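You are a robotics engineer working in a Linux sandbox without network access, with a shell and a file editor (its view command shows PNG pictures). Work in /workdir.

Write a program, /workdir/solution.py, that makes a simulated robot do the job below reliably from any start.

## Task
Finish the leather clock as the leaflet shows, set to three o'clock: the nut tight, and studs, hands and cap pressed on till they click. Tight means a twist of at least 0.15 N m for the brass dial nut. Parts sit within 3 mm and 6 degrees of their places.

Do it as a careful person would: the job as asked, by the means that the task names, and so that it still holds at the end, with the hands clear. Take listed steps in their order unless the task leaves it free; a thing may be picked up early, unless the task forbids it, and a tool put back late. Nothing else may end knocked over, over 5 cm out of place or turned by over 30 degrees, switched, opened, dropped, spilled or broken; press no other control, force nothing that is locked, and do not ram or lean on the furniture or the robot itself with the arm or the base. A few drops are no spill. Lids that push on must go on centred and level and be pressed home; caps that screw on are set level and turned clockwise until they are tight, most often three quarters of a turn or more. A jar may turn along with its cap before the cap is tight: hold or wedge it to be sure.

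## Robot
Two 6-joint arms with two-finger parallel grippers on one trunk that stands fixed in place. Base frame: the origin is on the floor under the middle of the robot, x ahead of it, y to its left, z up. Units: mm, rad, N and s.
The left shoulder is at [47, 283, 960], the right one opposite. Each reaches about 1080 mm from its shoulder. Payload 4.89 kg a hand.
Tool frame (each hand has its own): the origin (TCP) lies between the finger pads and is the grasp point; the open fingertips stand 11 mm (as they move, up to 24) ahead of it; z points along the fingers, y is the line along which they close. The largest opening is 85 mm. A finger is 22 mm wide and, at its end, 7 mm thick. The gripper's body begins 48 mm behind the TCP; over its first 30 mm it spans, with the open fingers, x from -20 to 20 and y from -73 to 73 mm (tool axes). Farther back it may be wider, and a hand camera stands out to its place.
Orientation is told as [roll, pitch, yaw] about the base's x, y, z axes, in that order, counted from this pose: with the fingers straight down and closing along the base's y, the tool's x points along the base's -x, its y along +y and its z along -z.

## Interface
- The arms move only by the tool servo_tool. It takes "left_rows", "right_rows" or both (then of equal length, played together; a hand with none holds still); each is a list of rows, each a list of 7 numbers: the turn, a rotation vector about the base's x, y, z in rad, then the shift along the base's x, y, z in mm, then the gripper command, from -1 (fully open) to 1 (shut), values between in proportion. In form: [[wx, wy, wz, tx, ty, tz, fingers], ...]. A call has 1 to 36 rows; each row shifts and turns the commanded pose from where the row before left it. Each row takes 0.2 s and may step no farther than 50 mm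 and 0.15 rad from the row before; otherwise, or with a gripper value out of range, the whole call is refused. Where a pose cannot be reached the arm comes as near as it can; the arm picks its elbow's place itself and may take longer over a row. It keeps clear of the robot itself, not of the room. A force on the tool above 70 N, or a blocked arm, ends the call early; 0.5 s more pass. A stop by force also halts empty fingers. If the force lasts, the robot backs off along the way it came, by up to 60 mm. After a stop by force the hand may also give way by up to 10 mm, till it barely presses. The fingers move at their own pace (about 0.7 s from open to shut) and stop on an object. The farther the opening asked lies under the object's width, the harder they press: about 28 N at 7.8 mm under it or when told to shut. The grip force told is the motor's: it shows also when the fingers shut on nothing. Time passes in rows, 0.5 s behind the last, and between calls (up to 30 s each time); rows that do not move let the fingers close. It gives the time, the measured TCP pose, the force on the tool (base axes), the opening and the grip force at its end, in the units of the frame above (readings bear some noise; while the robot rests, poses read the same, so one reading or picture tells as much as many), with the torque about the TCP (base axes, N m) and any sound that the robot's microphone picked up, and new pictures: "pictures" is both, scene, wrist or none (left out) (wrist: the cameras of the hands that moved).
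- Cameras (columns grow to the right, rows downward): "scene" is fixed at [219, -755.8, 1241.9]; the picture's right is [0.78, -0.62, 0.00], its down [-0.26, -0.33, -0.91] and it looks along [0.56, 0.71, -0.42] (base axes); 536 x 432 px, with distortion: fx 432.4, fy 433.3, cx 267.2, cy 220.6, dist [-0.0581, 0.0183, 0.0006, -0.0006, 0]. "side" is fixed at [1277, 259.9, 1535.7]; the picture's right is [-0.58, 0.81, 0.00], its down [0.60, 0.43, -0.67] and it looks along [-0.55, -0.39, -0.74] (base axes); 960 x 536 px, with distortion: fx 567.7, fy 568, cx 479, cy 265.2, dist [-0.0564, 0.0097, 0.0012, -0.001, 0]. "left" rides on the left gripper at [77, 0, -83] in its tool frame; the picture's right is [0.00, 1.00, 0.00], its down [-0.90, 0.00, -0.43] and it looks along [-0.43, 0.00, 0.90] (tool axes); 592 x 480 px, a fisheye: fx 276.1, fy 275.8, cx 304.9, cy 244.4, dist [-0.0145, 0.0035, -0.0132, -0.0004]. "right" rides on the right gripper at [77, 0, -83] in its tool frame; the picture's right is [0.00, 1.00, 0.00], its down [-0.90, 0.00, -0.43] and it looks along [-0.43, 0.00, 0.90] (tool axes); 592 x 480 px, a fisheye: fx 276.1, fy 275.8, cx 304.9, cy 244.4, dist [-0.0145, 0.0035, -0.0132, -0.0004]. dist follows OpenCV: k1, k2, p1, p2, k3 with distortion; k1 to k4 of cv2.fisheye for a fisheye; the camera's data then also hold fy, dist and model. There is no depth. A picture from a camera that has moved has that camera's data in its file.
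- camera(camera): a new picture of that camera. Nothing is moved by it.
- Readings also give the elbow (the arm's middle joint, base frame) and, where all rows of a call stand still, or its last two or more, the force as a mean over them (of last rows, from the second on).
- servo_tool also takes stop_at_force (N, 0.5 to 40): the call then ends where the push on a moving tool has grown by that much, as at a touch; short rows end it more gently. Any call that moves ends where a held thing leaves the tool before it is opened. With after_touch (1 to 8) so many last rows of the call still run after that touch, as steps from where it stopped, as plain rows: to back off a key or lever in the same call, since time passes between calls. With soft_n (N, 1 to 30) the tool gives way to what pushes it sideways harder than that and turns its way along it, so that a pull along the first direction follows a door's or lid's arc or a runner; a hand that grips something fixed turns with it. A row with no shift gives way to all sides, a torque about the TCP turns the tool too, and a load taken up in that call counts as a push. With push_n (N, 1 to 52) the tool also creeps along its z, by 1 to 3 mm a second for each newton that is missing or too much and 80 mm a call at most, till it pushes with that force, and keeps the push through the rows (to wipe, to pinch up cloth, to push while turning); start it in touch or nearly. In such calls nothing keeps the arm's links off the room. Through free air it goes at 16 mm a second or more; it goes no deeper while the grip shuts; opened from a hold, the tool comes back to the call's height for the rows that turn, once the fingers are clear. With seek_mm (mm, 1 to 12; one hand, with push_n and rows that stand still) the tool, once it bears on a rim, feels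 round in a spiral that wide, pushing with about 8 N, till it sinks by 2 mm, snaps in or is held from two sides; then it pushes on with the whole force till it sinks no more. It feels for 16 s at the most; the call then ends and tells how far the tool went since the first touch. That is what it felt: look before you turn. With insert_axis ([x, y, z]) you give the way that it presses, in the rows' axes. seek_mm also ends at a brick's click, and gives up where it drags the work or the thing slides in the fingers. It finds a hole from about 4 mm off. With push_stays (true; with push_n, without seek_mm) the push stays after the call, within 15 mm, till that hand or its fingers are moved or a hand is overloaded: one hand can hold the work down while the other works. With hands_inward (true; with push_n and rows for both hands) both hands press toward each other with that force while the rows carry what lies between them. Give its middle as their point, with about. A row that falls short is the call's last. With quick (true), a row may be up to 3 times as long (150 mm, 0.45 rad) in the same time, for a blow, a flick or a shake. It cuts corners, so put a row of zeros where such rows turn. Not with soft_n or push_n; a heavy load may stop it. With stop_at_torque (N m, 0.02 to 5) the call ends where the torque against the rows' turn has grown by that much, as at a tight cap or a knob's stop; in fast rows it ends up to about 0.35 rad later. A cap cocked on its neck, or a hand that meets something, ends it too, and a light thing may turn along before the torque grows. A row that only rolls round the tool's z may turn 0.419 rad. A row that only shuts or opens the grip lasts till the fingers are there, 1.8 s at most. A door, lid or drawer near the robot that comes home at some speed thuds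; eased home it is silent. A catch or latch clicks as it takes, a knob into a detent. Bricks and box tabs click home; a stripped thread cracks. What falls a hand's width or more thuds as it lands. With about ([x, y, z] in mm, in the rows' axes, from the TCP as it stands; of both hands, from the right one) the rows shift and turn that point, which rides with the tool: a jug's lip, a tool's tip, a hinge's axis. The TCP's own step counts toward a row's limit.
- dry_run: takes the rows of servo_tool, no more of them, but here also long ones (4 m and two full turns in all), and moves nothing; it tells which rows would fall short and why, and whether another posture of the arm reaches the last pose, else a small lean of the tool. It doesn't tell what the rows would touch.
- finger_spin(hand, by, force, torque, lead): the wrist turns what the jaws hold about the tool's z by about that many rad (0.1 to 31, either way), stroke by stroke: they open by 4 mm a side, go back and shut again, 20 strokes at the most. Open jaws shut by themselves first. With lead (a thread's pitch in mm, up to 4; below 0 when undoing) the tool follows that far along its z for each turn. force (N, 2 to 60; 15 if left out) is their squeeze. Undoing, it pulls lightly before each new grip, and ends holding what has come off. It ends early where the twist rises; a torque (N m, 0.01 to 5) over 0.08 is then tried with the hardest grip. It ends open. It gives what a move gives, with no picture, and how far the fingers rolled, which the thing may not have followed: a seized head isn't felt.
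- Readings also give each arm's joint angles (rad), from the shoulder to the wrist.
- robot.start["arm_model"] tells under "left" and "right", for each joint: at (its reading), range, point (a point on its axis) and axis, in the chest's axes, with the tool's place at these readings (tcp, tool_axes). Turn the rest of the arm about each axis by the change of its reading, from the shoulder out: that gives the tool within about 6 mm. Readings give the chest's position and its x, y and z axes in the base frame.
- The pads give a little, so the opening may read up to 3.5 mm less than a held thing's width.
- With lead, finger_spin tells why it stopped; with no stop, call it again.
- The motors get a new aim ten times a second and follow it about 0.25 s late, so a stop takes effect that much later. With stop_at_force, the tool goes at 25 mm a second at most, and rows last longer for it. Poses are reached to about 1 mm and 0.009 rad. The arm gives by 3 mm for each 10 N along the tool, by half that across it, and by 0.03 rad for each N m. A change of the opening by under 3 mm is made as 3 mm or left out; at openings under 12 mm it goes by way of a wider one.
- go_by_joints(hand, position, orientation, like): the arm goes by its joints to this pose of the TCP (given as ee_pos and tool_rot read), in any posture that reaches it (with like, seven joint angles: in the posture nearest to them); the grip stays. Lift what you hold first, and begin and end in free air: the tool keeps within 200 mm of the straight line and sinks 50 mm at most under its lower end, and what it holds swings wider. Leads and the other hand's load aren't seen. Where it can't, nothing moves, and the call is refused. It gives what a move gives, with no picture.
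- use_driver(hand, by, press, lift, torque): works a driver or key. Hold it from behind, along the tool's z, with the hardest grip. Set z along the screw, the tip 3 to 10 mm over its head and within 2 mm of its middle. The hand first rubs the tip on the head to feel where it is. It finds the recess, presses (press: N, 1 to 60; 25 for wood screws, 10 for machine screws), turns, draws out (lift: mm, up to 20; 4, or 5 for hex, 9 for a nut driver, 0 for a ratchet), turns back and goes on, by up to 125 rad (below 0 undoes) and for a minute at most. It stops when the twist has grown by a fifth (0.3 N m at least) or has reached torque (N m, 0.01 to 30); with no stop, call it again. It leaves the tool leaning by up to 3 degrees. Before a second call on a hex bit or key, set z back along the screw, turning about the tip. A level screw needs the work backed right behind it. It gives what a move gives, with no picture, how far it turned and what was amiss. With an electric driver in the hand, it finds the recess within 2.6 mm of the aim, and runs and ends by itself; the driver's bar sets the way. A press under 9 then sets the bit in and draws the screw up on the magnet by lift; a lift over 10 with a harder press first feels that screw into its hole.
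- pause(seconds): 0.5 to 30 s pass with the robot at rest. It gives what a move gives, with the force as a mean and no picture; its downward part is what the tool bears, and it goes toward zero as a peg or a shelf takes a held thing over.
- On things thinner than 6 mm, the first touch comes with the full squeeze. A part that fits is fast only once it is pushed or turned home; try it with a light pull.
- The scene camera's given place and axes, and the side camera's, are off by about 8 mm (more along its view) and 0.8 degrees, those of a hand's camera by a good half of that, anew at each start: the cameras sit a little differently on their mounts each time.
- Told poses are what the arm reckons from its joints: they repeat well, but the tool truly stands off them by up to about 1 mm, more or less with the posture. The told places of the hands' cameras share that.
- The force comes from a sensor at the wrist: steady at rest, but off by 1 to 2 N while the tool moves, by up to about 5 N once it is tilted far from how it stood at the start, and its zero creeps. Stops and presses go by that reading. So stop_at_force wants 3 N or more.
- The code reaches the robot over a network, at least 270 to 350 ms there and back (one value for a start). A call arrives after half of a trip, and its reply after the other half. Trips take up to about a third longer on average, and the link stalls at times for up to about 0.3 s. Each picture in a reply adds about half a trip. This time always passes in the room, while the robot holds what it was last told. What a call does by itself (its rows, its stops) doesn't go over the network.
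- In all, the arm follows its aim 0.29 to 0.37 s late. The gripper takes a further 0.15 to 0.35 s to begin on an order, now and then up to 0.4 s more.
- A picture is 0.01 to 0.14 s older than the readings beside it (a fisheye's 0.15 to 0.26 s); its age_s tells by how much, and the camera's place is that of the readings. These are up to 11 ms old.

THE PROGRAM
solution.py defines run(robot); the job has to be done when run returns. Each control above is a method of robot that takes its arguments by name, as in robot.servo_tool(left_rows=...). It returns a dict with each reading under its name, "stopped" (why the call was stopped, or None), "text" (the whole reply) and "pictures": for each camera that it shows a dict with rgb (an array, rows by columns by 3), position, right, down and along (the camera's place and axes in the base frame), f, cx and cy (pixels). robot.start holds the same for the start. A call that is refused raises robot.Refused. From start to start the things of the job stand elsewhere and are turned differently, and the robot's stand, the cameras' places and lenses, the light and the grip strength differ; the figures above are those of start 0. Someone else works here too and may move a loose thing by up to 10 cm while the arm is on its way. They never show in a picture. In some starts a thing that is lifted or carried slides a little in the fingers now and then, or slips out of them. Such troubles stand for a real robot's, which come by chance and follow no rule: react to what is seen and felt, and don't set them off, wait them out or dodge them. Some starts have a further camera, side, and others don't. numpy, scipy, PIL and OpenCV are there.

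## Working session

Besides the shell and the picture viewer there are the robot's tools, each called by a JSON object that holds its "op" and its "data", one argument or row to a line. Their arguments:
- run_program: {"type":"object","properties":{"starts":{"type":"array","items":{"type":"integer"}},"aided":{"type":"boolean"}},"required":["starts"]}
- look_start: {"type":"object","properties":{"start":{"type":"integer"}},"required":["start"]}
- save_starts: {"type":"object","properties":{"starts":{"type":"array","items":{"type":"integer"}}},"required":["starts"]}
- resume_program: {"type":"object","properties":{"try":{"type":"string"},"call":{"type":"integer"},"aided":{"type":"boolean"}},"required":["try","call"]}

Start 0 reads:
time_s: 0.0
left_ee_pos: [669.7, 225.9, 1049.1]
left_tool_rot: [0.0, 0.0, 0.0]
left_force: [0.0, 0.0, 0.0]
left_moment: [0.0, 0.0, 0.0]
left_width: 85.3
left_grip_force: 0.0
left_joint angles: [0.098, 0.335, 0.0, 1.415, 1.751, 1.571, 0.098]
left_elbow: [199.0, 399.0, 1360.9]
right_ee_pos: [546.1, -280.5, 1053.7]
right_tool_rot: [0.0, 0.0, 0.0]
right_force: [0.0, 0.0, 0.0]
right_moment: [0.0, 0.0, 0.0]
right_width: 85.3
right_grip_force: 0.1
right_joint angles: [0.01, 0.014, 0.0, 1.787, 1.801, 1.571, 0.01]
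right_elbow: [66.0, -412.8, 1384.9]
chest position: [0.1, 0.0, 959.9]
chest axes: [[1.0, 0.0, 0.0], [0.0, 1.0, 0.0], [0.0, 0.0, 1.0]]
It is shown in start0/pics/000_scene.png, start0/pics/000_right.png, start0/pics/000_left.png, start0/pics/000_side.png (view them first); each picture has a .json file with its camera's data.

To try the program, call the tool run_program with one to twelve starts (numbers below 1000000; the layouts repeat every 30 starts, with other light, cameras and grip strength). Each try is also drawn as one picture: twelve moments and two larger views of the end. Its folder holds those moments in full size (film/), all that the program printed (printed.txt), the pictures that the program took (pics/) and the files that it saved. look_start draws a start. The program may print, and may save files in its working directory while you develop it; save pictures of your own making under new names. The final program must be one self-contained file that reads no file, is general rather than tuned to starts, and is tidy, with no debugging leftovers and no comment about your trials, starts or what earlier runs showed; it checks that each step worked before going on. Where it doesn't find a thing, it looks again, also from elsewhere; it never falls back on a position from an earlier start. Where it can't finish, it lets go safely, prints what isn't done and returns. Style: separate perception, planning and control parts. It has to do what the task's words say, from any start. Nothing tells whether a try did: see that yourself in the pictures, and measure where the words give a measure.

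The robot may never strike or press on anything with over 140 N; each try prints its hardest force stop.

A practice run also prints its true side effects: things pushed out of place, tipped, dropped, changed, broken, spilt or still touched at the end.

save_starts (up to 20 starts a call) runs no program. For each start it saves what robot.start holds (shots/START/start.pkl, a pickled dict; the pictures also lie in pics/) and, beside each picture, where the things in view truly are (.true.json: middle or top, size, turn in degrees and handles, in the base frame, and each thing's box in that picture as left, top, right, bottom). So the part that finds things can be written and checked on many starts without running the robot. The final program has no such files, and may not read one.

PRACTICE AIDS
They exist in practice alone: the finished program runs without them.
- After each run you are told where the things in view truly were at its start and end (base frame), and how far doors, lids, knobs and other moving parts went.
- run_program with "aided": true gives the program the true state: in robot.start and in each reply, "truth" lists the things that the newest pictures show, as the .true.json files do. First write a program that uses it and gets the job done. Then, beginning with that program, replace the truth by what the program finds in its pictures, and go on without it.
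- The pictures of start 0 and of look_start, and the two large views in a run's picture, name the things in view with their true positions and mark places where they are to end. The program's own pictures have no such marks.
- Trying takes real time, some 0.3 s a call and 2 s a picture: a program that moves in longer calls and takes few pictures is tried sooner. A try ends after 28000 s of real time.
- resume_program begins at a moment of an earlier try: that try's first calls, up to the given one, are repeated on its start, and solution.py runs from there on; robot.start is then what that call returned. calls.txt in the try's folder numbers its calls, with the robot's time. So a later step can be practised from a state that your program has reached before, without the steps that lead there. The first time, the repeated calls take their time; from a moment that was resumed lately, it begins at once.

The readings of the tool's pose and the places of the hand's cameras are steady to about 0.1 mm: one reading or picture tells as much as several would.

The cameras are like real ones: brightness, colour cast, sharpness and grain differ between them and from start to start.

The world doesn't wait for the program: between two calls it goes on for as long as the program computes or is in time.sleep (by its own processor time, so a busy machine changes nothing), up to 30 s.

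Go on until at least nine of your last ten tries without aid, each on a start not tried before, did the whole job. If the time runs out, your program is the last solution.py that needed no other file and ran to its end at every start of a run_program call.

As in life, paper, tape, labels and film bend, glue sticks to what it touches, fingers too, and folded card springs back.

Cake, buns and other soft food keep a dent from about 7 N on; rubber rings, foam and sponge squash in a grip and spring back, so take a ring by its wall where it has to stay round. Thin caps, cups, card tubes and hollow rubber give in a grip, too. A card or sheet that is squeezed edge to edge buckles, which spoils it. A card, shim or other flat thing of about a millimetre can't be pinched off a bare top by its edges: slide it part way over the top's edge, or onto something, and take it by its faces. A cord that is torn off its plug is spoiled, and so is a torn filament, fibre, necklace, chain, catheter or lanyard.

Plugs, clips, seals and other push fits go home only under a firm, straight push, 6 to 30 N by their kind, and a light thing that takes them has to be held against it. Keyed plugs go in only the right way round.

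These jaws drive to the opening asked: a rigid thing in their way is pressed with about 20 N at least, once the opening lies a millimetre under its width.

```bash
cd /workdir; ls -laR . | head -60; cat start0/pics/*.json; nproc; free -g; python3 -c "import cv2, numpy, scipy, sys; print(cv2.__version__, numpy.__version__, scipy.__version__, sys.version)"
```

```text
.:
total 16
drwxr-xr-x  4 agent agent 4096 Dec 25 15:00 .
drwxr-xr-x 22 root  root  4096 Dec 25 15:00 ..
drwxr-xr-x  2 agent agent 4096 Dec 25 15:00 pics
drwxr-xr-x  3 agent agent 4096 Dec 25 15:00 start0

./pics:
total 8
drwxr-xr-x 2 agent agent 4096 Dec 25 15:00 .
drwxr-xr-x 4 agent agent 4096 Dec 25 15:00 ..

./start0:
total 12
drwxr-xr-x 3 agent agent 4096 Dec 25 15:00 .
drwxr-xr-x 4 agent agent 4096 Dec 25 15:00 ..
drwxr-xr-x 2 agent agent 4096 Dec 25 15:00 pics

./start0/pics:
total 1864
drwxr-xr-x 2 agent agent   4096 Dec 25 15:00 .
drwxr-xr-x 3 agent agent   4096 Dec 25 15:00 ..
-rw-r--r-- 1 agent agent    273 Jan  1  1970 000_left.json
-rw-r--r-- 1 agent agent 409996 Jan  1  1970 000_left.png
-rw-r--r-- 1 agent agent    272 Jan  1  1970 000_right.json
-rw-r--r-- 1 agent agent 337905 Jan  1  1970 000_right.png
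-rw-r--r-- 1 agent agent    270 Jan  1  1970 000_scene.json
-rw-r--r-- 1 agent agent 366946 Jan  1  1970 000_scene.png
-rw-r--r-- 1 agent agent    273 Jan  1  1970 000_side.json
-rw-r--r-- 1 agent agent 759899 Jan  1  1970 000_side.png
{"position": [592.9, 226.2, 1132.5], "right": [0.0004, 1.0, -0.0003], "down": [0.9022, -0.0002, 0.4313], "along": [0.4313, -0.0004, -0.9022], "f": 276.1, "cx": 304.9, "cy": 244.4, "fy": 275.8, "dist": [-0.0145, 0.0035, -0.0132, -0.0004], "model": "fisheye", "age_s": 0.206}{"position": [469.8, -281.1, 1136.6], "right": [0.0002, 1.0, 0.0003], "down": [0.9018, -0.0002, 0.4321], "along": [0.4321, 0.0003, -0.9018], "f": 276.1, "cx": 304.9, "cy": 244.4, "fy": 275.8, "dist": [-0.0145, 0.0035, -0.0132, -0.0004], "model": "fisheye", "age_s": 0.255}{"position": [219.0, -755.8, 1241.9], "right": [0.7838, -0.621, 0.0], "down": [-0.263, -0.332, -0.9059], "along": [0.5626, 0.71, -0.4235], "f": 432.4, "cx": 267.2, "cy": 220.6, "fy": 433.3, "dist": [-0.0581, 0.0183, 0.0006, -0.0006, 0], "model": "radial", "age_s": 0.08}{"position": [1277.0, 259.9, 1535.7], "right": [-0.5815, 0.8136, 0.0], "down": [0.6016, 0.43, -0.6732], "along": [-0.5477, -0.3914, -0.7395], "f": 567.7, "cx": 479.0, "cy": 265.2, "fy": 568.0, "dist": [-0.0564, 0.0097, 0.0012, -0.001, 0], "model": "radial", "age_s": 0.072}2
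               total        used        free      shared  buff/cache   available
Mem:               3           0           3           0           0           3
Swap:              0           0           0
4.12.0 2.3.5 1.16.1 3.13.15 (main, Aug  5 2026, 12:25:43) [GCC 15.3.0]
```

View /workdir/start0/pics/000_scene.png

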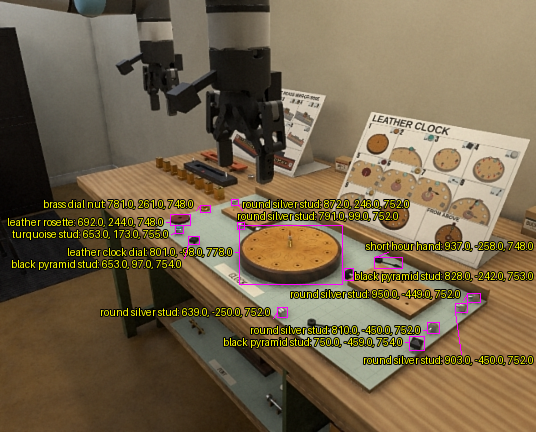

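View /workdir/start0/pics/000_right.png

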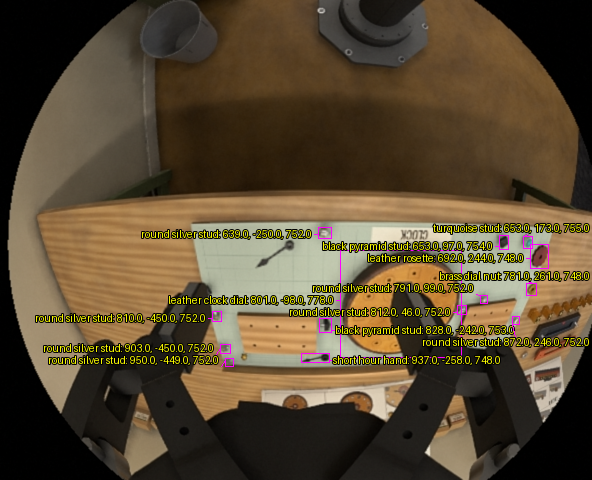

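View /workdir/start0/pics/000_left.png

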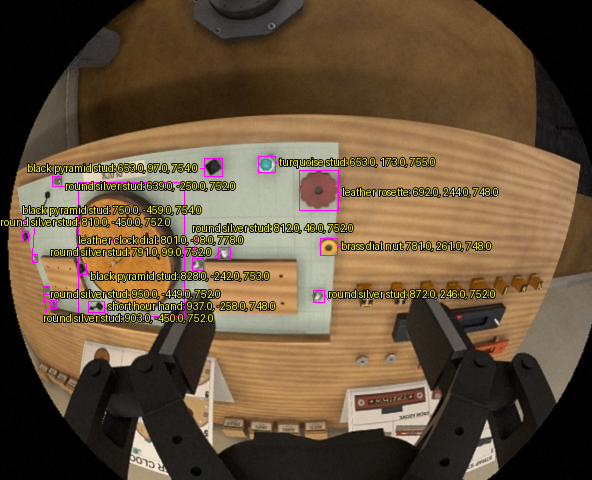

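View /workdir/start0/pics/000_side.png

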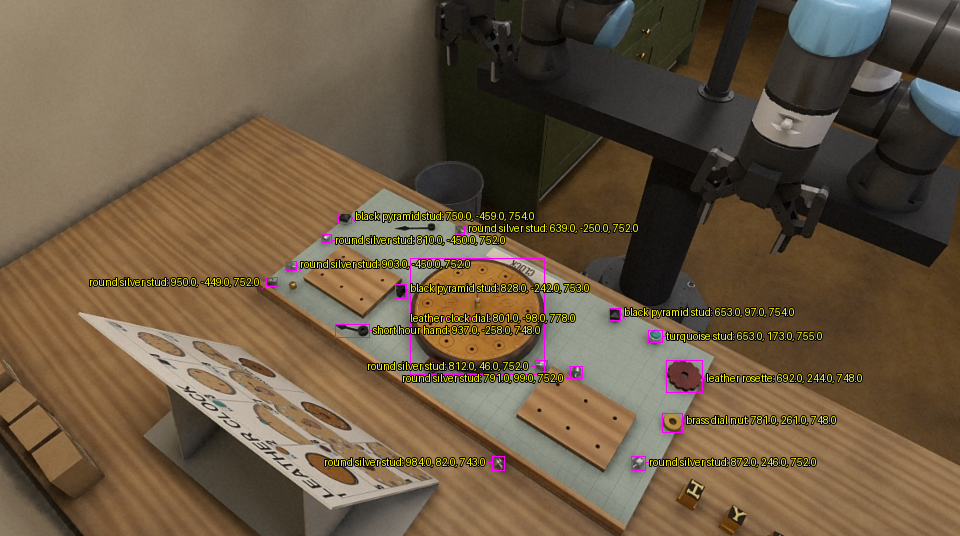

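{"op": "save_starts", "data": {
  "starts": [0,1,2,3,4,5,6,7,8,9,10,11,12,13,14,15,16,17,18,19]
}}

```text
shots/0: start.pkl, pics/000_scene.true.json, pics/000_right.true.json, pics/000_left.true.json, pics/000_side.true.json
shots/1: start.pkl, pics/000_scene.true.json, pics/000_right.true.json, pics/000_left.true.json, pics/000_side.true.json
shots/2: start.pkl, pics/000_scene.true.json, pics/000_right.true.json, pics/000_left.true.json, pics/000_side.true.json
shots/3: start.pkl, pics/000_scene.true.json, pics/000_right.true.json, pics/000_left.true.json, pics/000_side.true.json
shots/4: start.pkl, pics/000_scene.true.json, pics/000_right.true.json, pics/000_left.true.json, pics/000_side.true.json
shots/5: start.pkl, pics/000_scene.true.json, pics/000_right.true.json, pics/000_left.true.json, pics/000_side.true.json
shots/6: start.pkl, pics/000_scene.true.json, pics/000_right.true.json, pics/000_left.true.json, pics/000_side.true.json
shots/7: start.pkl, pics/000_scene.true.json, pics/000_right.true.json, pics/000_left.true.json, pics/000_side.true.json
shots/8: start.pkl, pics/000_scene.true.json, pics/000_right.true.json, pics/000_left.true.json, pics/000_side.true.json
shots/9: start.pkl, pics/000_scene.true.json, pics/000_right.true.json, pics/000_left.true.json, pics/000_side.true.json
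shots/10: start.pkl, pics/000_scene.true.json, pics/000_right.true.json, pics/000_left.true.json, pics/000_side.true.json
shots/11: start.pkl, pics/000_scene.true.json, pics/000_right.true.json, pics/000_left.true.json, pics/000_side.true.json
shots/12: start.pkl, pics/000_scene.true.json, pics/000_right.true.json, pics/000_left.true.json, pics/000_side.true.json
shots/13: start.pkl, pics/000_scene.true.json, pics/000_right.true.json, pics/000_left.true.json, pics/000_side.true.json
shots/14: start.pkl, pics/000_scene.true.json, pics/000_right.true.json, pics/000_left.true.json, pics/000_side.true.json
shots/15: start.pkl, pics/000_scene.true.json, pics/000_right.true.json, pics/000_left.true.json, pics/000_side.true.json
shots/16: start.pkl, pics/000_scene.true.json, pics/000_right.true.json, pics/000_left.true.json, pics/000_side.true.json
shots/17: start.pkl, pics/000_scene.true.json, pics/000_right.true.json, pics/000_left.true.json, pics/000_side.true.json
shots/18: start.pkl, pics/000_scene.true.json, pics/000_right.true.json, pics/000_left.true.json, pics/000_side.true.json
shots/19: start.pkl, pics/000_scene.true.json, pics/000_right.true.json, pics/000_left.true.json, pics/000_side.true.json
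```

```bash
cd /workdir; ls -R shots | head -40; cat shots/0/pics/*side*.true.json
```

```text
shots:
0
1
10
11
12
13
14
15
16
17
18
19
2
3
4
5
6
7
8
9

shots/0:
pics
start.pkl

shots/0/pics:
000_left.json
000_left.png
000_left.true.json
000_right.json
000_right.png
000_right.true.json
000_scene.json
000_scene.png
000_scene.true.json
000_side.json
000_side.png
000_side.true.json

{"time_s": 0.0, "things": [{"name": "leather clock dial", "centre": [801.0, -98.0, 778.0], "size": [230.0, 252.0, 69.0], "yaw": -90.0, "tilt": 0, "foot_top_z": [744.0, 813.0], "box": [410, 258, 544, 374]}, {"name": "leather rosette", "centre": [692.0, 244.0, 748.0], "size": [54.0, 54.0, 8.0], "yaw": 179.0, "tilt": 0, "foot_top_z": [744.0, 752.0], "box": [666, 360, 702, 392]}, {"name": "turquoise stud", "centre": [653.0, 173.0, 755.0], "size": [22.0, 22.0, 22.0], "yaw": 97.0, "tilt": 0, "foot_top_z": [744.0, 765.0], "box": [648, 330, 662, 342]}, {"name": "round silver stud", "centre": [791.0, 99.0, 752.0], "size": [16.0, 16.0, 20.0], "yaw": 110.0, "tilt": 90, "foot_top_z": [743.0, 761.0], "box": [570, 366, 582, 378]}, {"name": "round silver stud", "centre": [639.0, -250.0, 752.0], "size": [16.0, 16.0, 20.0], "yaw": 169.0, "tilt": 90, "foot_top_z": [743.0, 761.0], "box": [455, 225, 464, 234]}, {"name": "black pyramid stud", "centre": [828.0, -242.0, 753.0], "size": [18.0, 18.0, 21.0], "yaw": -85.0, "tilt": 90, "foot_top_z": [744.0, 762.0], "box": [395, 284, 406, 298]}, {"name": "round silver stud", "centre": [812.0, 46.0, 752.0], "size": [16.0, 16.0, 20.0], "yaw": -149.0, "tilt": 90, "foot_top_z": [743.0, 761.0], "box": [535, 360, 547, 371]}, {"name": "round silver stud", "centre": [950.0, -449.0, 752.0], "size": [16.0, 16.0, 20.0], "yaw": 46.0, "tilt": 90, "foot_top_z": [743.0, 761.0], "box": [266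, 277, 277, 286]}, {"name": "black pyramid stud", "centre": [653.0, 97.0, 754.0], "size": [18.0, 18.0, 21.0], "yaw": -60.0, "tilt": 0, "foot_top_z": [744.0, 765.0], "box": [609, 308, 620, 320]}, {"name": "round silver stud", "centre": [810.0, -450.0, 752.0], "size": [16.0, 16.0, 20.0], "yaw": 92.0, "tilt": 90, "foot_top_z": [743.0, 761.0], "box": [321, 234, 331, 242]}, {"name": "round silver stud", "centre": [984.0, 82.0, 743.0], "size": [16.0, 16.0, 20.0], "yaw": -67.0, "tilt": 90, "foot_top_z": [735.0, 751.0], "box": [492, 456, 504, 470]}, {"name": "black pyramid stud", "centre": [750.0, -459.0, 754.0], "size": [18.0, 18.0, 21.0], "yaw": 17.0, "tilt": 0, "foot_top_z": [744.0, 765.0], "box": [338, 213, 351, 223]}, {"name": "round silver stud", "centre": [872.0, 246.0, 752.0], "size": [16.0, 16.0, 20.0], "yaw": 72.0, "tilt": 90, "foot_top_z": [743.0, 761.0], "box": [631, 456, 645, 470]}, {"name": "round silver stud", "centre": [903.0, -450.0, 752.0], "size": [16.0, 16.0, 20.0], "yaw": -159.0, "tilt": 90, "foot_top_z": [743.0, 761.0], "box": [285, 261, 296, 270]}, {"name": "brass dial nut", "centre": [781.0, 261.0, 748.0], "size": [27.0, 27.0, 9.0], "yaw": 125.0, "tilt": 0, "foot_top_z": [744.0, 753.0], "box": [662, 413, 682, 432]}, {"name": "short hour hand", "centre": [937.0, -258.0, 748.0], "size": [63.0, 17.0, 8.0], "yaw": -70.0, "tilt": 0, "foot_top_z": [744.0, 752.0], "box": [335, 324, 369, 337]}]}
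```

```bash
cd /workdir; python3 -c "
import pickle, json
s=pickle.load(open('shots/0/start.pkl','rb'))
for k,v in s.items():
    if k=='pictures':
        for c,p in v.items(): print(c,{a:(b if a!='rgb' else b.shape) for a,b in p.items()})
    else: print(k,':',v)
"
python3 - <<'E'
import json,glob
for s in range(20):
    d={}
    for f in glob.glob(f'/workdir/shots/{s}/pics/*.true.json'):
        for t in json.load(open(f))['things']:
            d[(t['name'],tuple(t['centre']))]=t
    if s<4:
        print('---',s)
        for k in sorted(d): 
            t=d[k]; print({a:b for a,b in t.items() if a!='box'})
E
```

```text
stopped : None
text : time_s: 0.0
left_ee_pos: [669.7, 225.9, 1049.1]
left_tool_rot: [0.0, 0.0, 0.0]
left_force: [0.0, 0.0, 0.0]
left_moment: [0.0, 0.0, 0.0]
left_width: 85.3
left_grip_force: 0.0
left_joint angles: [0.098, 0.335, 0.0, 1.415, 1.751, 1.571, 0.098]
left_elbow: [199.0, 399.0, 1360.9]
right_ee_pos: [546.1, -280.5, 1053.7]
right_tool_rot: [0.0, 0.0, 0.0]
right_force: [0.0, 0.0, 0.0]
right_moment: [0.0, 0.0, 0.0]
right_width: 85.3
right_grip_force: 0.1
right_joint angles: [0.01, 0.014, 0.0, 1.787, 1.801, 1.571, 0.01]
right_elbow: [66.0, -412.8, 1384.9]
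chest position: [0.1, 0.0, 959.9]
chest axes: [[1.0, 0.0, 0.0], [0.0, 1.0, 0.0], [0.0, 0.0, 1.0]]
time_s : 0.0
left_ee_pos : [669.7, 225.9, 1049.1]
left_tool_rot : [0.0, 0.0, 0.0]
left_force : [0.0, 0.0, 0.0]
left_moment : [0.0, 0.0, 0.0]
left_width : 85.3
left_grip_force : 0.0
left_joint angles : [0.098, 0.335, 0.0, 1.415, 1.751, 1.571, 0.098]
left_elbow : [199.0, 399.0, 1360.9]
right_ee_pos : [546.1, -280.5, 1053.7]
right_tool_rot : [0.0, 0.0, 0.0]
right_force : [0.0, 0.0, 0.0]
right_moment : [0.0, 0.0, 0.0]
right_width : 85.3
right_grip_force : 0.1
right_joint angles : [0.01, 0.014, 0.0, 1.787, 1.801, 1.571, 0.01]
right_elbow : [66.0, -412.8, 1384.9]
chest position : [0.1, 0.0, 959.9]
chest axes : [[1.0, 0.0, 0.0], [0.0, 1.0, 0.0], [0.0, 0.0, 1.0]]
scene {'position': array([ 219. , -755.8, 1241.9]), 'right': array([ 0.7838, -0.621 ,  0.    ]), 'down': array([-0.263 , -0.332 , -0.9059]), 'along': array([ 0.5626,  0.71  , -0.4235]), 'f': 432.4, 'cx': 267.2, 'cy': 220.6, 'fy': 433.3, 'dist': array([-0.0581,  0.0183,  0.0006, -0.0006,  0.    ]), 'model': 'radial', 'age_s': 0.08, 'rgb': (432, 536, 3)}
right {'position': array([ 469.8, -281.1, 1136.6]), 'right': array([2.e-04, 1.e+00, 3.e-04]), 'down': array([ 9.018e-01, -2.000e-04,  4.321e-01]), 'along': array([ 4.321e-01,  3.000e-04, -9.018e-01]), 'f': 276.1, 'cx': 304.9, 'cy': 244.4, 'fy': 275.8, 'dist': array([-0.0145,  0.0035, -0.0132, -0.0004]), 'model': 'fisheye', 'age_s': 0.255, 'rgb': (480, 592, 3)}
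left {'position': array([ 592.9,  226.2, 1132.5]), 'right': array([ 4.e-04,  1.e+00, -3.e-04]), 'down': array([ 9.022e-01, -2.000e-04,  4.313e-01]), 'along': array([ 4.313e-01, -4.000e-04, -9.022e-01]), 'f': 276.1, 'cx': 304.9, 'cy': 244.4, 'fy': 275.8, 'dist': array([-0.0145,  0.0035, -0.0132, -0.0004]), 'model': 'fisheye', 'age_s': 0.206, 'rgb': (480, 592, 3)}
side {'position': array([1277. ,  259.9, 1535.7]), 'right': array([-0.5815,  0.8136,  0.    ]), 'down': array([ 0.6016,  0.43  , -0.6732]), 'along': array([-0.5477, -0.3914, -0.7395]), 'f': 567.7, 'cx': 479.0, 'cy': 265.2, 'fy': 568.0, 'dist': array([-0.0564,  0.0097,  0.0012, -0.001 ,  0.    ]), 'model': 'radial', 'age_s': 0.072, 'rgb': (536, 960, 3)}
arm_model : {'left': {'at': [0.09721, 0.33563, 0.0, 1.41476, 1.75039, 1.5708, 0.09721], 'range': [[-2.96706, 2.96706], [-1.65806, 1.95477], [0.0, 0.0], [0.03491, 2.86234], [-1.15192, 4.76475], [-2.96706, 2.96706], [-3.05433, 3.05433]], 'point': [[60.0, 420.0, 0.0], [46.6, 282.7, 0.0], [46.6, 282.7, 0.0], [198.7, 399.4, 401.3], [582.5, 362.0, 331.2], [570.2, 235.6, 331.2], [669.7, 225.9, 231.2]], 'axis': [[0.0, 0.0, -1.0], [0.0971, 0.9953, 0.0], [0.0, 0.0, 0.0], [0.0971, 0.9953, 0.0], [-0.0971, -0.9953, 0.0], [0.9953, -0.0971, -0.0001], [0.0001, 0.0, 1.0]], 'slides': [False, False, False, False, False, False, False], 'tcp': [669.7, 225.9, 89.2], 'tool_axes': [[-1.0, 0.0, 0.0001], [0.0, 1.0, 0.0], [-0.0001, 0.0, -1.0]]}, 'right': {'at': [0.011, 0.01344, 0.0, 1.78722, 1.80135, 1.57027, 0.01082], 'range': [[-2.96706, 2.96706], [-1.65806, 1.95477], [0.0, 0.0], [0.03491, 2.86234], [-1.15192, 4.76475], [-2.96706, 2.96706], [-3.05433, 3.05433]], 'point': [[60.0, -420.0, 0.0], [58.5, -282.0, 0.0], [58.5, -282.0, 0.0], [65.7, -412.9, 425.0], [447.3, -408.8, 335.6], [445.9, -281.8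, 335.6], [546.0, -280.6, 235.7]], 'axis': [[0.0, 0.0, 1.0], [-0.011, 0.9999, 0.0], [0.0, 0.0, 0.0], [-0.011, 0.9999, 0.0], [0.011, -0.9999, 0.0], [-0.9999, -0.011, -0.0006], [0.0006, 0.0005, -1.0]], 'slides': [False, False, False, False, False, False, False], 'tcp': [546.1, -280.5, 93.7], 'tool_axes': [[-1.0, -0.0002, -0.0006], [-0.0002, 1.0, 0.0005], [0.0006, 0.0005, -1.0]]}}
--- 0
{'name': 'black pyramid stud', 'centre': [653.0, 97.0, 754.0], 'size': [18.0, 18.0, 21.0], 'yaw': -60.0, 'tilt': 0, 'foot_top_z': [744.0, 765.0]}
{'name': 'black pyramid stud', 'centre': [750.0, -459.0, 754.0], 'size': [18.0, 18.0, 21.0], 'yaw': 17.0, 'tilt': 0, 'foot_top_z': [744.0, 765.0]}
{'name': 'black pyramid stud', 'centre': [828.0, -242.0, 753.0], 'size': [18.0, 18.0, 21.0], 'yaw': -85.0, 'tilt': 90, 'foot_top_z': [744.0, 762.0]}
{'name': 'brass dial nut', 'centre': [781.0, 261.0, 748.0], 'size': [27.0, 27.0, 9.0], 'yaw': 125.0, 'tilt': 0, 'foot_top_z': [744.0, 753.0]}
{'name': 'leather clock dial', 'centre': [801.0, -98.0, 778.0], 'size': [230.0, 252.0, 69.0], 'yaw': -90.0, 'tilt': 0, 'foot_top_z': [744.0, 813.0]}
{'name': 'leather rosette', 'centre': [692.0, 244.0, 748.0], 'size': [54.0, 54.0, 8.0], 'yaw': 179.0, 'tilt': 0, 'foot_top_z': [744.0, 752.0]}
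{'name': 'round silver stud', 'centre': [639.0, -250.0, 752.0], 'size': [16.0, 16.0, 20.0], 'yaw': 169.0, 'tilt': 90, 'foot_top_z': [743.0, 761.0]}
{'name': 'round silver stud', 'centre': [791.0, 99.0, 752.0], 'size': [16.0, 16.0, 20.0], 'yaw': 110.0, 'tilt': 90, 'foot_top_z': [743.0, 761.0]}
{'name': 'round silver stud', 'centre': [810.0, -450.0, 752.0], 'size': [16.0, 16.0, 20.0], 'yaw': 92.0, 'tilt': 90, 'foot_top_z': [743.0, 761.0]}
{'name': 'round silver stud', 'centre': [812.0, 46.0, 752.0], 'size': [16.0, 16.0, 20.0], 'yaw': -149.0, 'tilt': 90, 'foot_top_z': [743.0, 761.0]}
{'name': 'round silver stud', 'centre': [872.0, 246.0, 752.0], 'size': [16.0, 16.0, 20.0], 'yaw': 72.0, 'tilt': 90, 'foot_top_z': [743.0, 761.0]}
{'name': 'round silver stud', 'centre': [903.0, -450.0, 752.0], 'size': [16.0, 16.0, 20.0], 'yaw': -159.0, 'tilt': 90, 'foot_top_z': [743.0, 761.0]}
{'name': 'round silver stud', 'centre': [950.0, -449.0, 752.0], 'size': [16.0, 16.0, 20.0], 'yaw': 46.0, 'tilt': 90, 'foot_top_z': [743.0, 761.0]}
{'name': 'round silver stud', 'centre': [984.0, 82.0, 743.0], 'size': [16.0, 16.0, 20.0], 'yaw': -67.0, 'tilt': 90, 'foot_top_z': [735.0, 751.0]}
{'name': 'short hour hand', 'centre': [937.0, -258.0, 748.0], 'size': [63.0, 17.0, 8.0], 'yaw': -70.0, 'tilt': 0, 'foot_top_z': [744.0, 752.0]}
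{'name': 'turquoise stud', 'centre': [653.0, 173.0, 755.0], 'size': [22.0, 22.0, 22.0], 'yaw': 97.0, 'tilt': 0, 'foot_top_z': [744.0, 765.0]}
--- 1
{'name': 'black pyramid stud', 'centre': [680.0, -350.0, 754.0], 'size': [18.0, 18.0, 21.0], 'yaw': -24.0, 'tilt': 0, 'foot_top_z': [744.0, 765.0]}
{'name': 'black pyramid stud', 'centre': [938.0, 220.0, 754.0], 'size': [18.0, 18.0, 21.0], 'yaw': 129.0, 'tilt': 0, 'foot_top_z': [744.0, 765.0]}
{'name': 'black pyramid stud', 'centre': [943.0, -352.0, 754.0], 'size': [18.0, 18.0, 21.0], 'yaw': 92.0, 'tilt': 0, 'foot_top_z': [744.0, 765.0]}
{'name': 'brass dial nut', 'centre': [732.0, 62.0, 748.0], 'size': [27.0, 27.0, 9.0], 'yaw': 29.0, 'tilt': 0, 'foot_top_z': [744.0, 753.0]}
{'name': 'leather clock dial', 'centre': [822.0, -131.0, 778.0], 'size': [230.0, 252.0, 69.0], 'yaw': -92.0, 'tilt': 0, 'foot_top_z': [744.0, 813.0]}
{'name': 'leather rosette', 'centre': [667.0, 78.0, 748.0], 'size': [54.0, 54.0, 8.0], 'yaw': 100.0, 'tilt': 0, 'foot_top_z': [744.0, 752.0]}
{'name': 'round silver stud', 'centre': [694.0, -274.0, 752.0], 'size': [16.0, 16.0, 20.0], 'yaw': 154.0, 'tilt': 90, 'foot_top_z': [744.0, 760.0]}
{'name': 'round silver stud', 'centre': [775.0, 196.0, 752.0], 'size': [16.0, 16.0, 20.0], 'yaw': -64.0, 'tilt': 90, 'foot_top_z': [744.0, 760.0]}
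{'name': 'round silver stud', 'centre': [791.0, -331.0, 752.0], 'size': [16.0, 16.0, 20.0], 'yaw': 163.0, 'tilt': 90, 'foot_top_z': [744.0, 760.0]}
{'name': 'round silver stud', 'centre': [806.0, -406.0, 752.0], 'size': [16.0, 16.0, 20.0], 'yaw': 80.0, 'tilt': 90, 'foot_top_z': [744.0, 760.0]}
{'name': 'round silver stud', 'centre': [813.0, 80.0, 752.0], 'size': [16.0, 16.0, 20.0], 'yaw': 45.0, 'tilt': 90, 'foot_top_z': [744.0, 760.0]}
{'name': 'round silver stud', 'centre': [944.0, -465.0, 752.0], 'size': [16.0, 16.0, 20.0], 'yaw': 17.0, 'tilt': 90, 'foot_top_z': [744.0, 760.0]}
{'name': 'round silver stud', 'centre': [959.0, 64.0, 752.0], 'size': [16.0, 16.0, 20.0], 'yaw': 158.0, 'tilt': 90, 'foot_top_z': [744.0, 760.0]}
{'name': 'round silver stud', 'centre': [975.0, -221.0, 752.0], 'size': [16.0, 16.0, 20.0], 'yaw': -102.0, 'tilt': 90, 'foot_top_z': [744.0, 760.0]}
{'name': 'short hour hand', 'centre': [634.0, -131.0, 748.0], 'size': [63.0, 17.0, 8.0], 'yaw': -147.0, 'tilt': 0, 'foot_top_z': [744.0, 752.0]}
{'name': 'turquoise stud', 'centre': [859.0, 20.0, 753.0], 'size': [22.0, 22.0, 22.0], 'yaw': 106.0, 'tilt': 40, 'foot_top_z': [736.0, 770.0]}
--- 2
{'name': 'black pyramid stud', 'centre': [782.0, 192.0, 754.0], 'size': [18.0, 18.0, 21.0], 'yaw': 89.0, 'tilt': 0, 'foot_top_z': [744.0, 765.0]}
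{'name': 'black pyramid stud', 'centre': [865.0, -196.0, 753.0], 'size': [18.0, 18.0, 21.0], 'yaw': 167.0, 'tilt': 151, 'foot_top_z': [740.0, 767.0]}
{'name': 'black pyramid stud', 'centre': [936.0, -210.0, 754.0], 'size': [18.0, 18.0, 21.0], 'yaw': -177.0, 'tilt': 0, 'foot_top_z': [744.0, 765.0]}
{'name': 'brass dial nut', 'centre': [644.0, 114.0, 748.0], 'size': [27.0, 27.0, 9.0], 'yaw': 49.0, 'tilt': 0, 'foot_top_z': [744.0, 753.0]}
{'name': 'leather clock dial', 'centre': [814.0, -65.0, 778.0], 'size': [230.0, 252.0, 69.0], 'yaw': -89.0, 'tilt': 0, 'foot_top_z': [744.0, 813.0]}
{'name': 'leather rosette', 'centre': [672.0, 227.0, 748.0], 'size': [54.0, 54.0, 8.0], 'yaw': 94.0, 'tilt': 0, 'foot_top_z': [744.0, 752.0]}
{'name': 'round silver stud', 'centre': [658.0, -110.0, 752.0], 'size': [16.0, 16.0, 20.0], 'yaw': 67.0, 'tilt': 90, 'foot_top_z': [741.0, 763.0]}
{'name': 'round silver stud', 'centre': [692.0, -381.0, 752.0], 'size': [16.0, 16.0, 20.0], 'yaw': -176.0, 'tilt': 90, 'foot_top_z': [742.0, 762.0]}
{'name': 'round silver stud', 'centre': [727.0, 328.0, 745.0], 'size': [16.0, 16.0, 20.0], 'yaw': -160.0, 'tilt': 130, 'foot_top_z': [731.0, 758.0]}
{'name': 'round silver stud', 'centre': [758.0, -329.0, 752.0], 'size': [16.0, 16.0, 20.0], 'yaw': 36.0, 'tilt': 90, 'foot_top_z': [743.0, 761.0]}
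{'name': 'round silver stud', 'centre': [819.0, -216.0, 752.0], 'size': [16.0, 16.0, 20.0], 'yaw': -67.0, 'tilt': 90, 'foot_top_z': [743.0, 761.0]}
{'name': 'round silver stud', 'centre': [838.0, 77.0, 752.0], 'size': [16.0, 16.0, 20.0], 'yaw': 26.0, 'tilt': 90, 'foot_top_z': [743.0, 761.0]}
{'name': 'round silver stud', 'centre': [937.0, 137.0, 752.0], 'size': [16.0, 16.0, 20.0], 'yaw': 77.0, 'tilt': 90, 'foot_top_z': [743.0, 761.0]}
{'name': 'round silver stud', 'centre': [949.0, 304.0, 752.0], 'size': [16.0, 16.0, 20.0], 'yaw': -9.0, 'tilt': 90, 'foot_top_z': [743.0, 761.0]}
{'name': 'short hour hand', 'centre': [697.0, -317.0, 748.0], 'size': [63.0, 17.0, 8.0], 'yaw': 164.0, 'tilt': 0, 'foot_top_z': [744.0, 752.0]}
{'name': 'turquoise stud', 'centre': [798.0, 131.0, 755.0], 'size': [22.0, 22.0, 22.0], 'yaw': -125.0, 'tilt': 0, 'foot_top_z': [744.0, 765.0]}
--- 3
{'name': 'black pyramid stud', 'centre': [776.0, -384.0, 754.0], 'size': [18.0, 18.0, 21.0], 'yaw': -133.0, 'tilt': 0, 'foot_top_z': [744.0, 765.0]}
{'name': 'black pyramid stud', 'centre': [933.0, 120.0, 754.0], 'size': [18.0, 18.0, 21.0], 'yaw': -91.0, 'tilt': 0, 'foot_top_z': [744.0, 765.0]}
{'name': 'black pyramid stud', 'centre': [947.0, -380.0, 754.0], 'size': [18.0, 18.0, 21.0], 'yaw': -93.0, 'tilt': 0, 'foot_top_z': [744.0, 765.0]}
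{'name': 'brass dial nut', 'centre': [628.0, 186.0, 748.0], 'size': [27.0, 27.0, 9.0], 'yaw': -123.0, 'tilt': 0, 'foot_top_z': [744.0, 753.0]}
{'name': 'leather clock dial', 'centre': [803.0, -56.0, 778.0], 'size': [230.0, 252.0, 69.0], 'yaw': -88.0, 'tilt': 0, 'foot_top_z': [744.0, 813.0]}
{'name': 'leather rosette', 'centre': [732.0, 114.0, 748.0], 'size': [54.0, 54.0, 8.0], 'yaw': -116.0, 'tilt': 0, 'foot_top_z': [744.0, 752.0]}
{'name': 'round silver stud', 'centre': [622.0, -243.0, 742.0], 'size': [16.0, 16.0, 20.0], 'yaw': 164.0, 'tilt': 50, 'foot_top_z': [727.0, 757.0]}
{'name': 'round silver stud', 'centre': [635.0, -88.0, 752.0], 'size': [16.0, 16.0, 20.0], 'yaw': -80.0, 'tilt': 90, 'foot_top_z': [743.0, 761.0]}
{'name': 'round silver stud', 'centre': [645.0, 96.0, 752.0], 'size': [16.0, 16.0, 20.0], 'yaw': -22.0, 'tilt': 90, 'foot_top_z': [743.0, 761.0]}
{'name': 'round silver stud', 'centre': [685.0, 227.0, 752.0], 'size': [16.0, 16.0, 20.0], 'yaw': 3.0, 'tilt': 90, 'foot_top_z': [743.0, 761.0]}
{'name': 'round silver stud', 'centre': [779.0, -195.0, 752.0], 'size': [16.0, 16.0, 20.0], 'yaw': 1.0, 'tilt': 90, 'foot_top_z': [743.0, 761.0]}
{'name': 'round silver stud', 'centre': [787.0, -270.0, 752.0], 'size': [16.0, 16.0, 20.0], 'yaw': -62.0, 'tilt': 90, 'foot_top_z': [743.0, 761.0]}
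{'name': 'round silver stud', 'centre': [833.0, -386.0, 752.0], 'size': [16.0, 16.0, 20.0], 'yaw': -75.0, 'tilt': 90, 'foot_top_z': [742.0, 763.0]}
{'name': 'round silver stud', 'centre': [890.0, 97.0, 752.0], 'size': [16.0, 16.0, 20.0], 'yaw': 60.0, 'tilt': 90, 'foot_top_z': [744.0, 760.0]}
{'name': 'short hour hand', 'centre': [633.0, -145.0, 752.0], 'size': [63.0, 17.0, 8.0], 'yaw': 63.0, 'tilt': 40, 'foot_top_z': [733.0, 771.0]}
{'name': 'turquoise stud', 'centre': [918.0, 155.0, 755.0], 'size': [22.0, 22.0, 22.0], 'yaw': -99.0, 'tilt': 0, 'foot_top_z': [744.0, 765.0]}
```

```bash
cd /workdir; mkdir -p v; python3 - <<'E'
import cv2
im=cv2.imread('shots/0/pics/000_scene.png')
cv2.imwrite('v/a.png',cv2.resize(im[90:400,140:536],None,fx=3.5,fy=3.5,interpolation=cv2.INTER_CUBIC))
im=cv2.imread('shots/0/pics/000_side.png')
cv2.imwrite('v/b.png',cv2.resize(im[170:536,230:740],None,fx=3,fy=3,interpolation=cv2.INTER_CUBIC))
E
```

```text
(no output)
```

View /workdir/v/a.png

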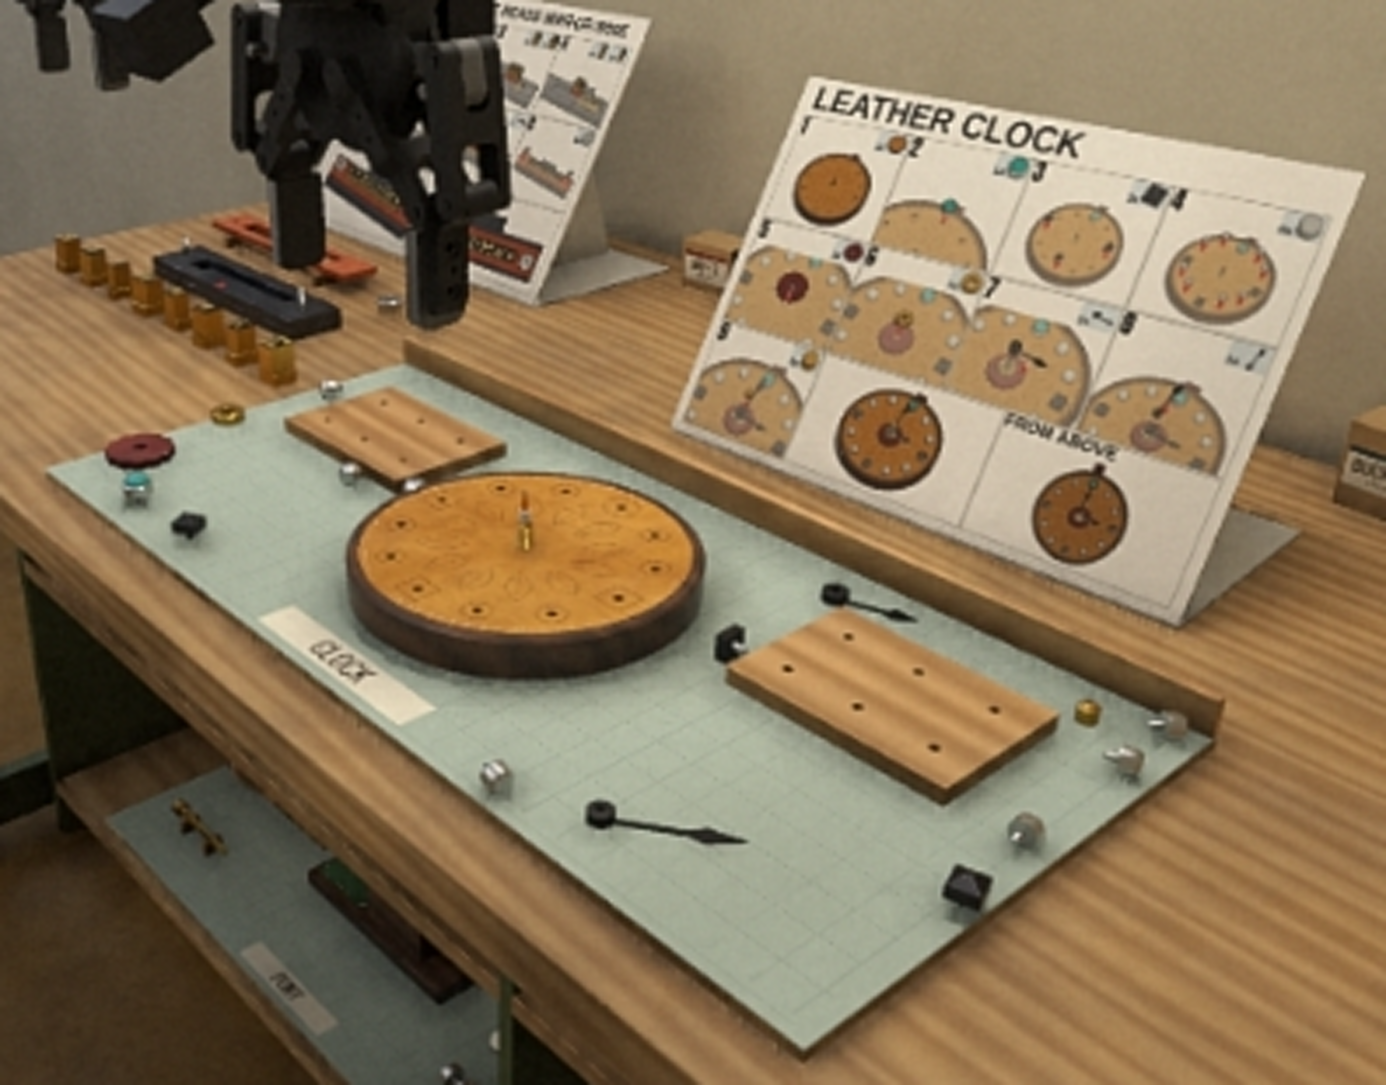

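View /workdir/v/b.png

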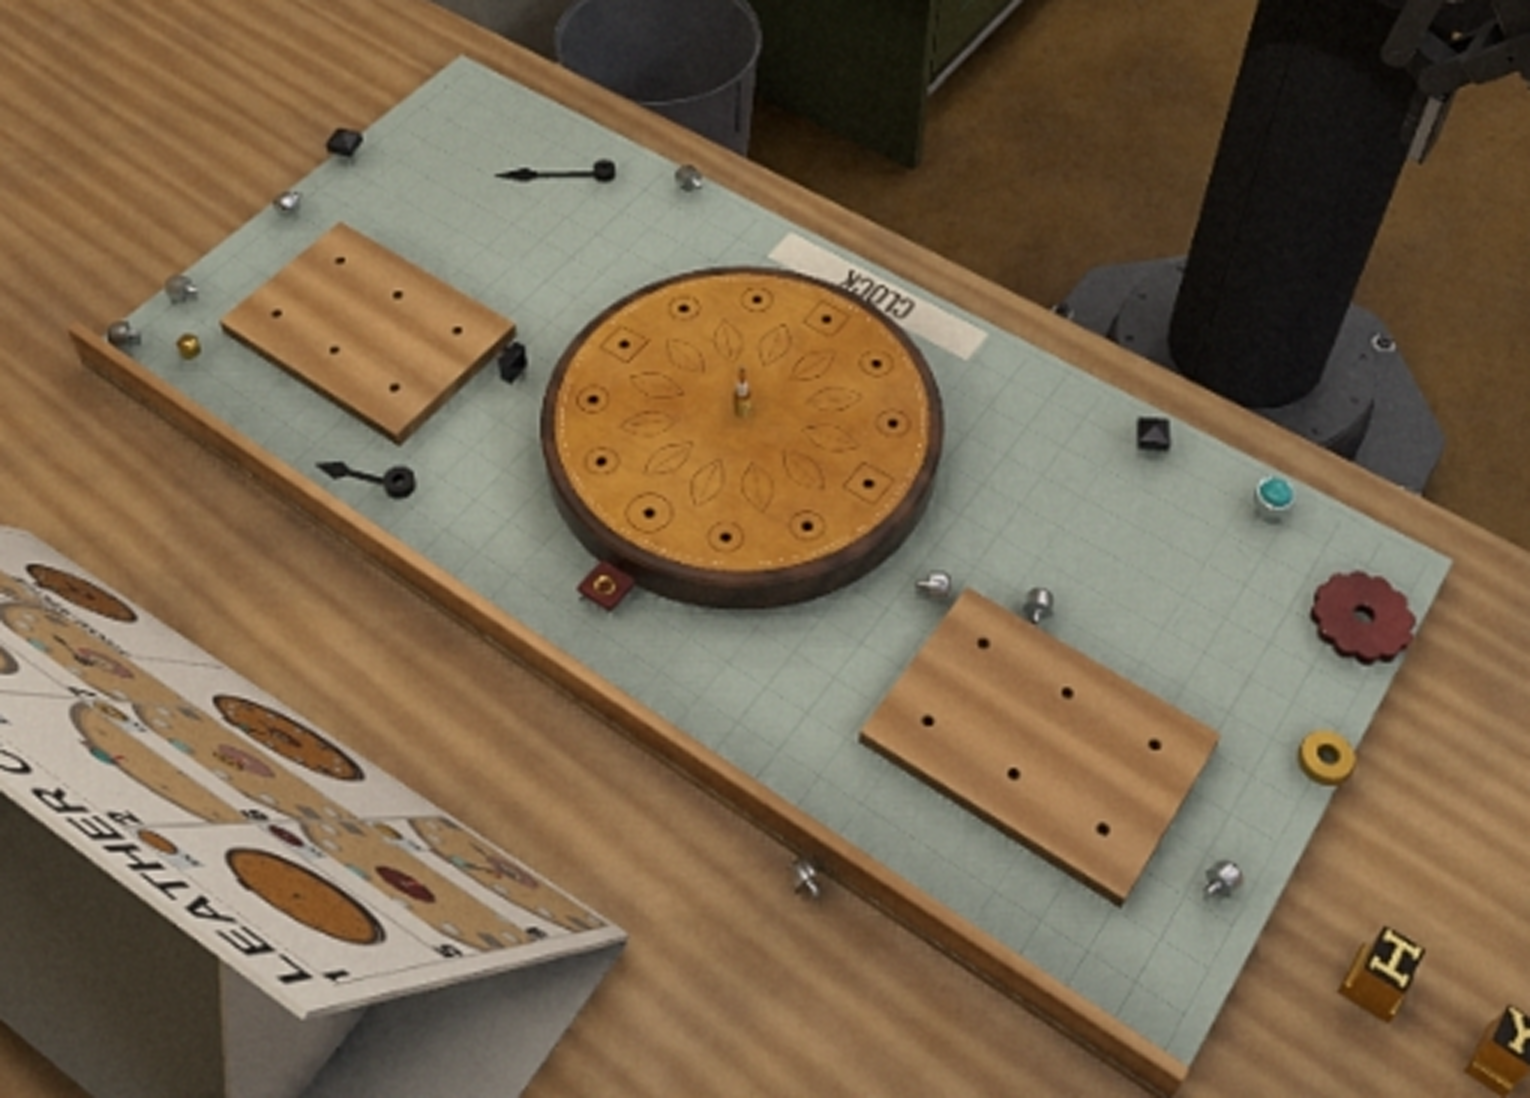

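{"op": "save_starts", "data": {
  "starts": [20,21,22,23,24,25,26,27,28,29]
}}

```text
shots/20: start.pkl, pics/000_scene.true.json, pics/000_right.true.json, pics/000_left.true.json, pics/000_side.true.json
shots/21: start.pkl, pics/000_scene.true.json, pics/000_right.true.json, pics/000_left.true.json, pics/000_side.true.json
shots/22: start.pkl, pics/000_scene.true.json, pics/000_right.true.json, pics/000_left.true.json, pics/000_side.true.json
shots/23: start.pkl, pics/000_scene.true.json, pics/000_right.true.json, pics/000_left.true.json, pics/000_side.true.json
shots/24: start.pkl, pics/000_scene.true.json, pics/000_right.true.json, pics/000_left.true.json, pics/000_side.true.json
shots/25: start.pkl, pics/000_scene.true.json, pics/000_right.true.json, pics/000_left.true.json, pics/000_side.true.json
shots/26: start.pkl, pics/000_scene.true.json, pics/000_right.true.json, pics/000_left.true.json, pics/000_side.true.json
shots/27: start.pkl, pics/000_scene.true.json, pics/000_right.true.json, pics/000_left.true.json, pics/000_side.true.json
shots/28: start.pkl, pics/000_scene.true.json, pics/000_right.true.json, pics/000_left.true.json, pics/000_side.true.json
shots/29: start.pkl, pics/000_scene.true.json, pics/000_right.true.json, pics/000_left.true.json, pics/000_side.true.json
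```

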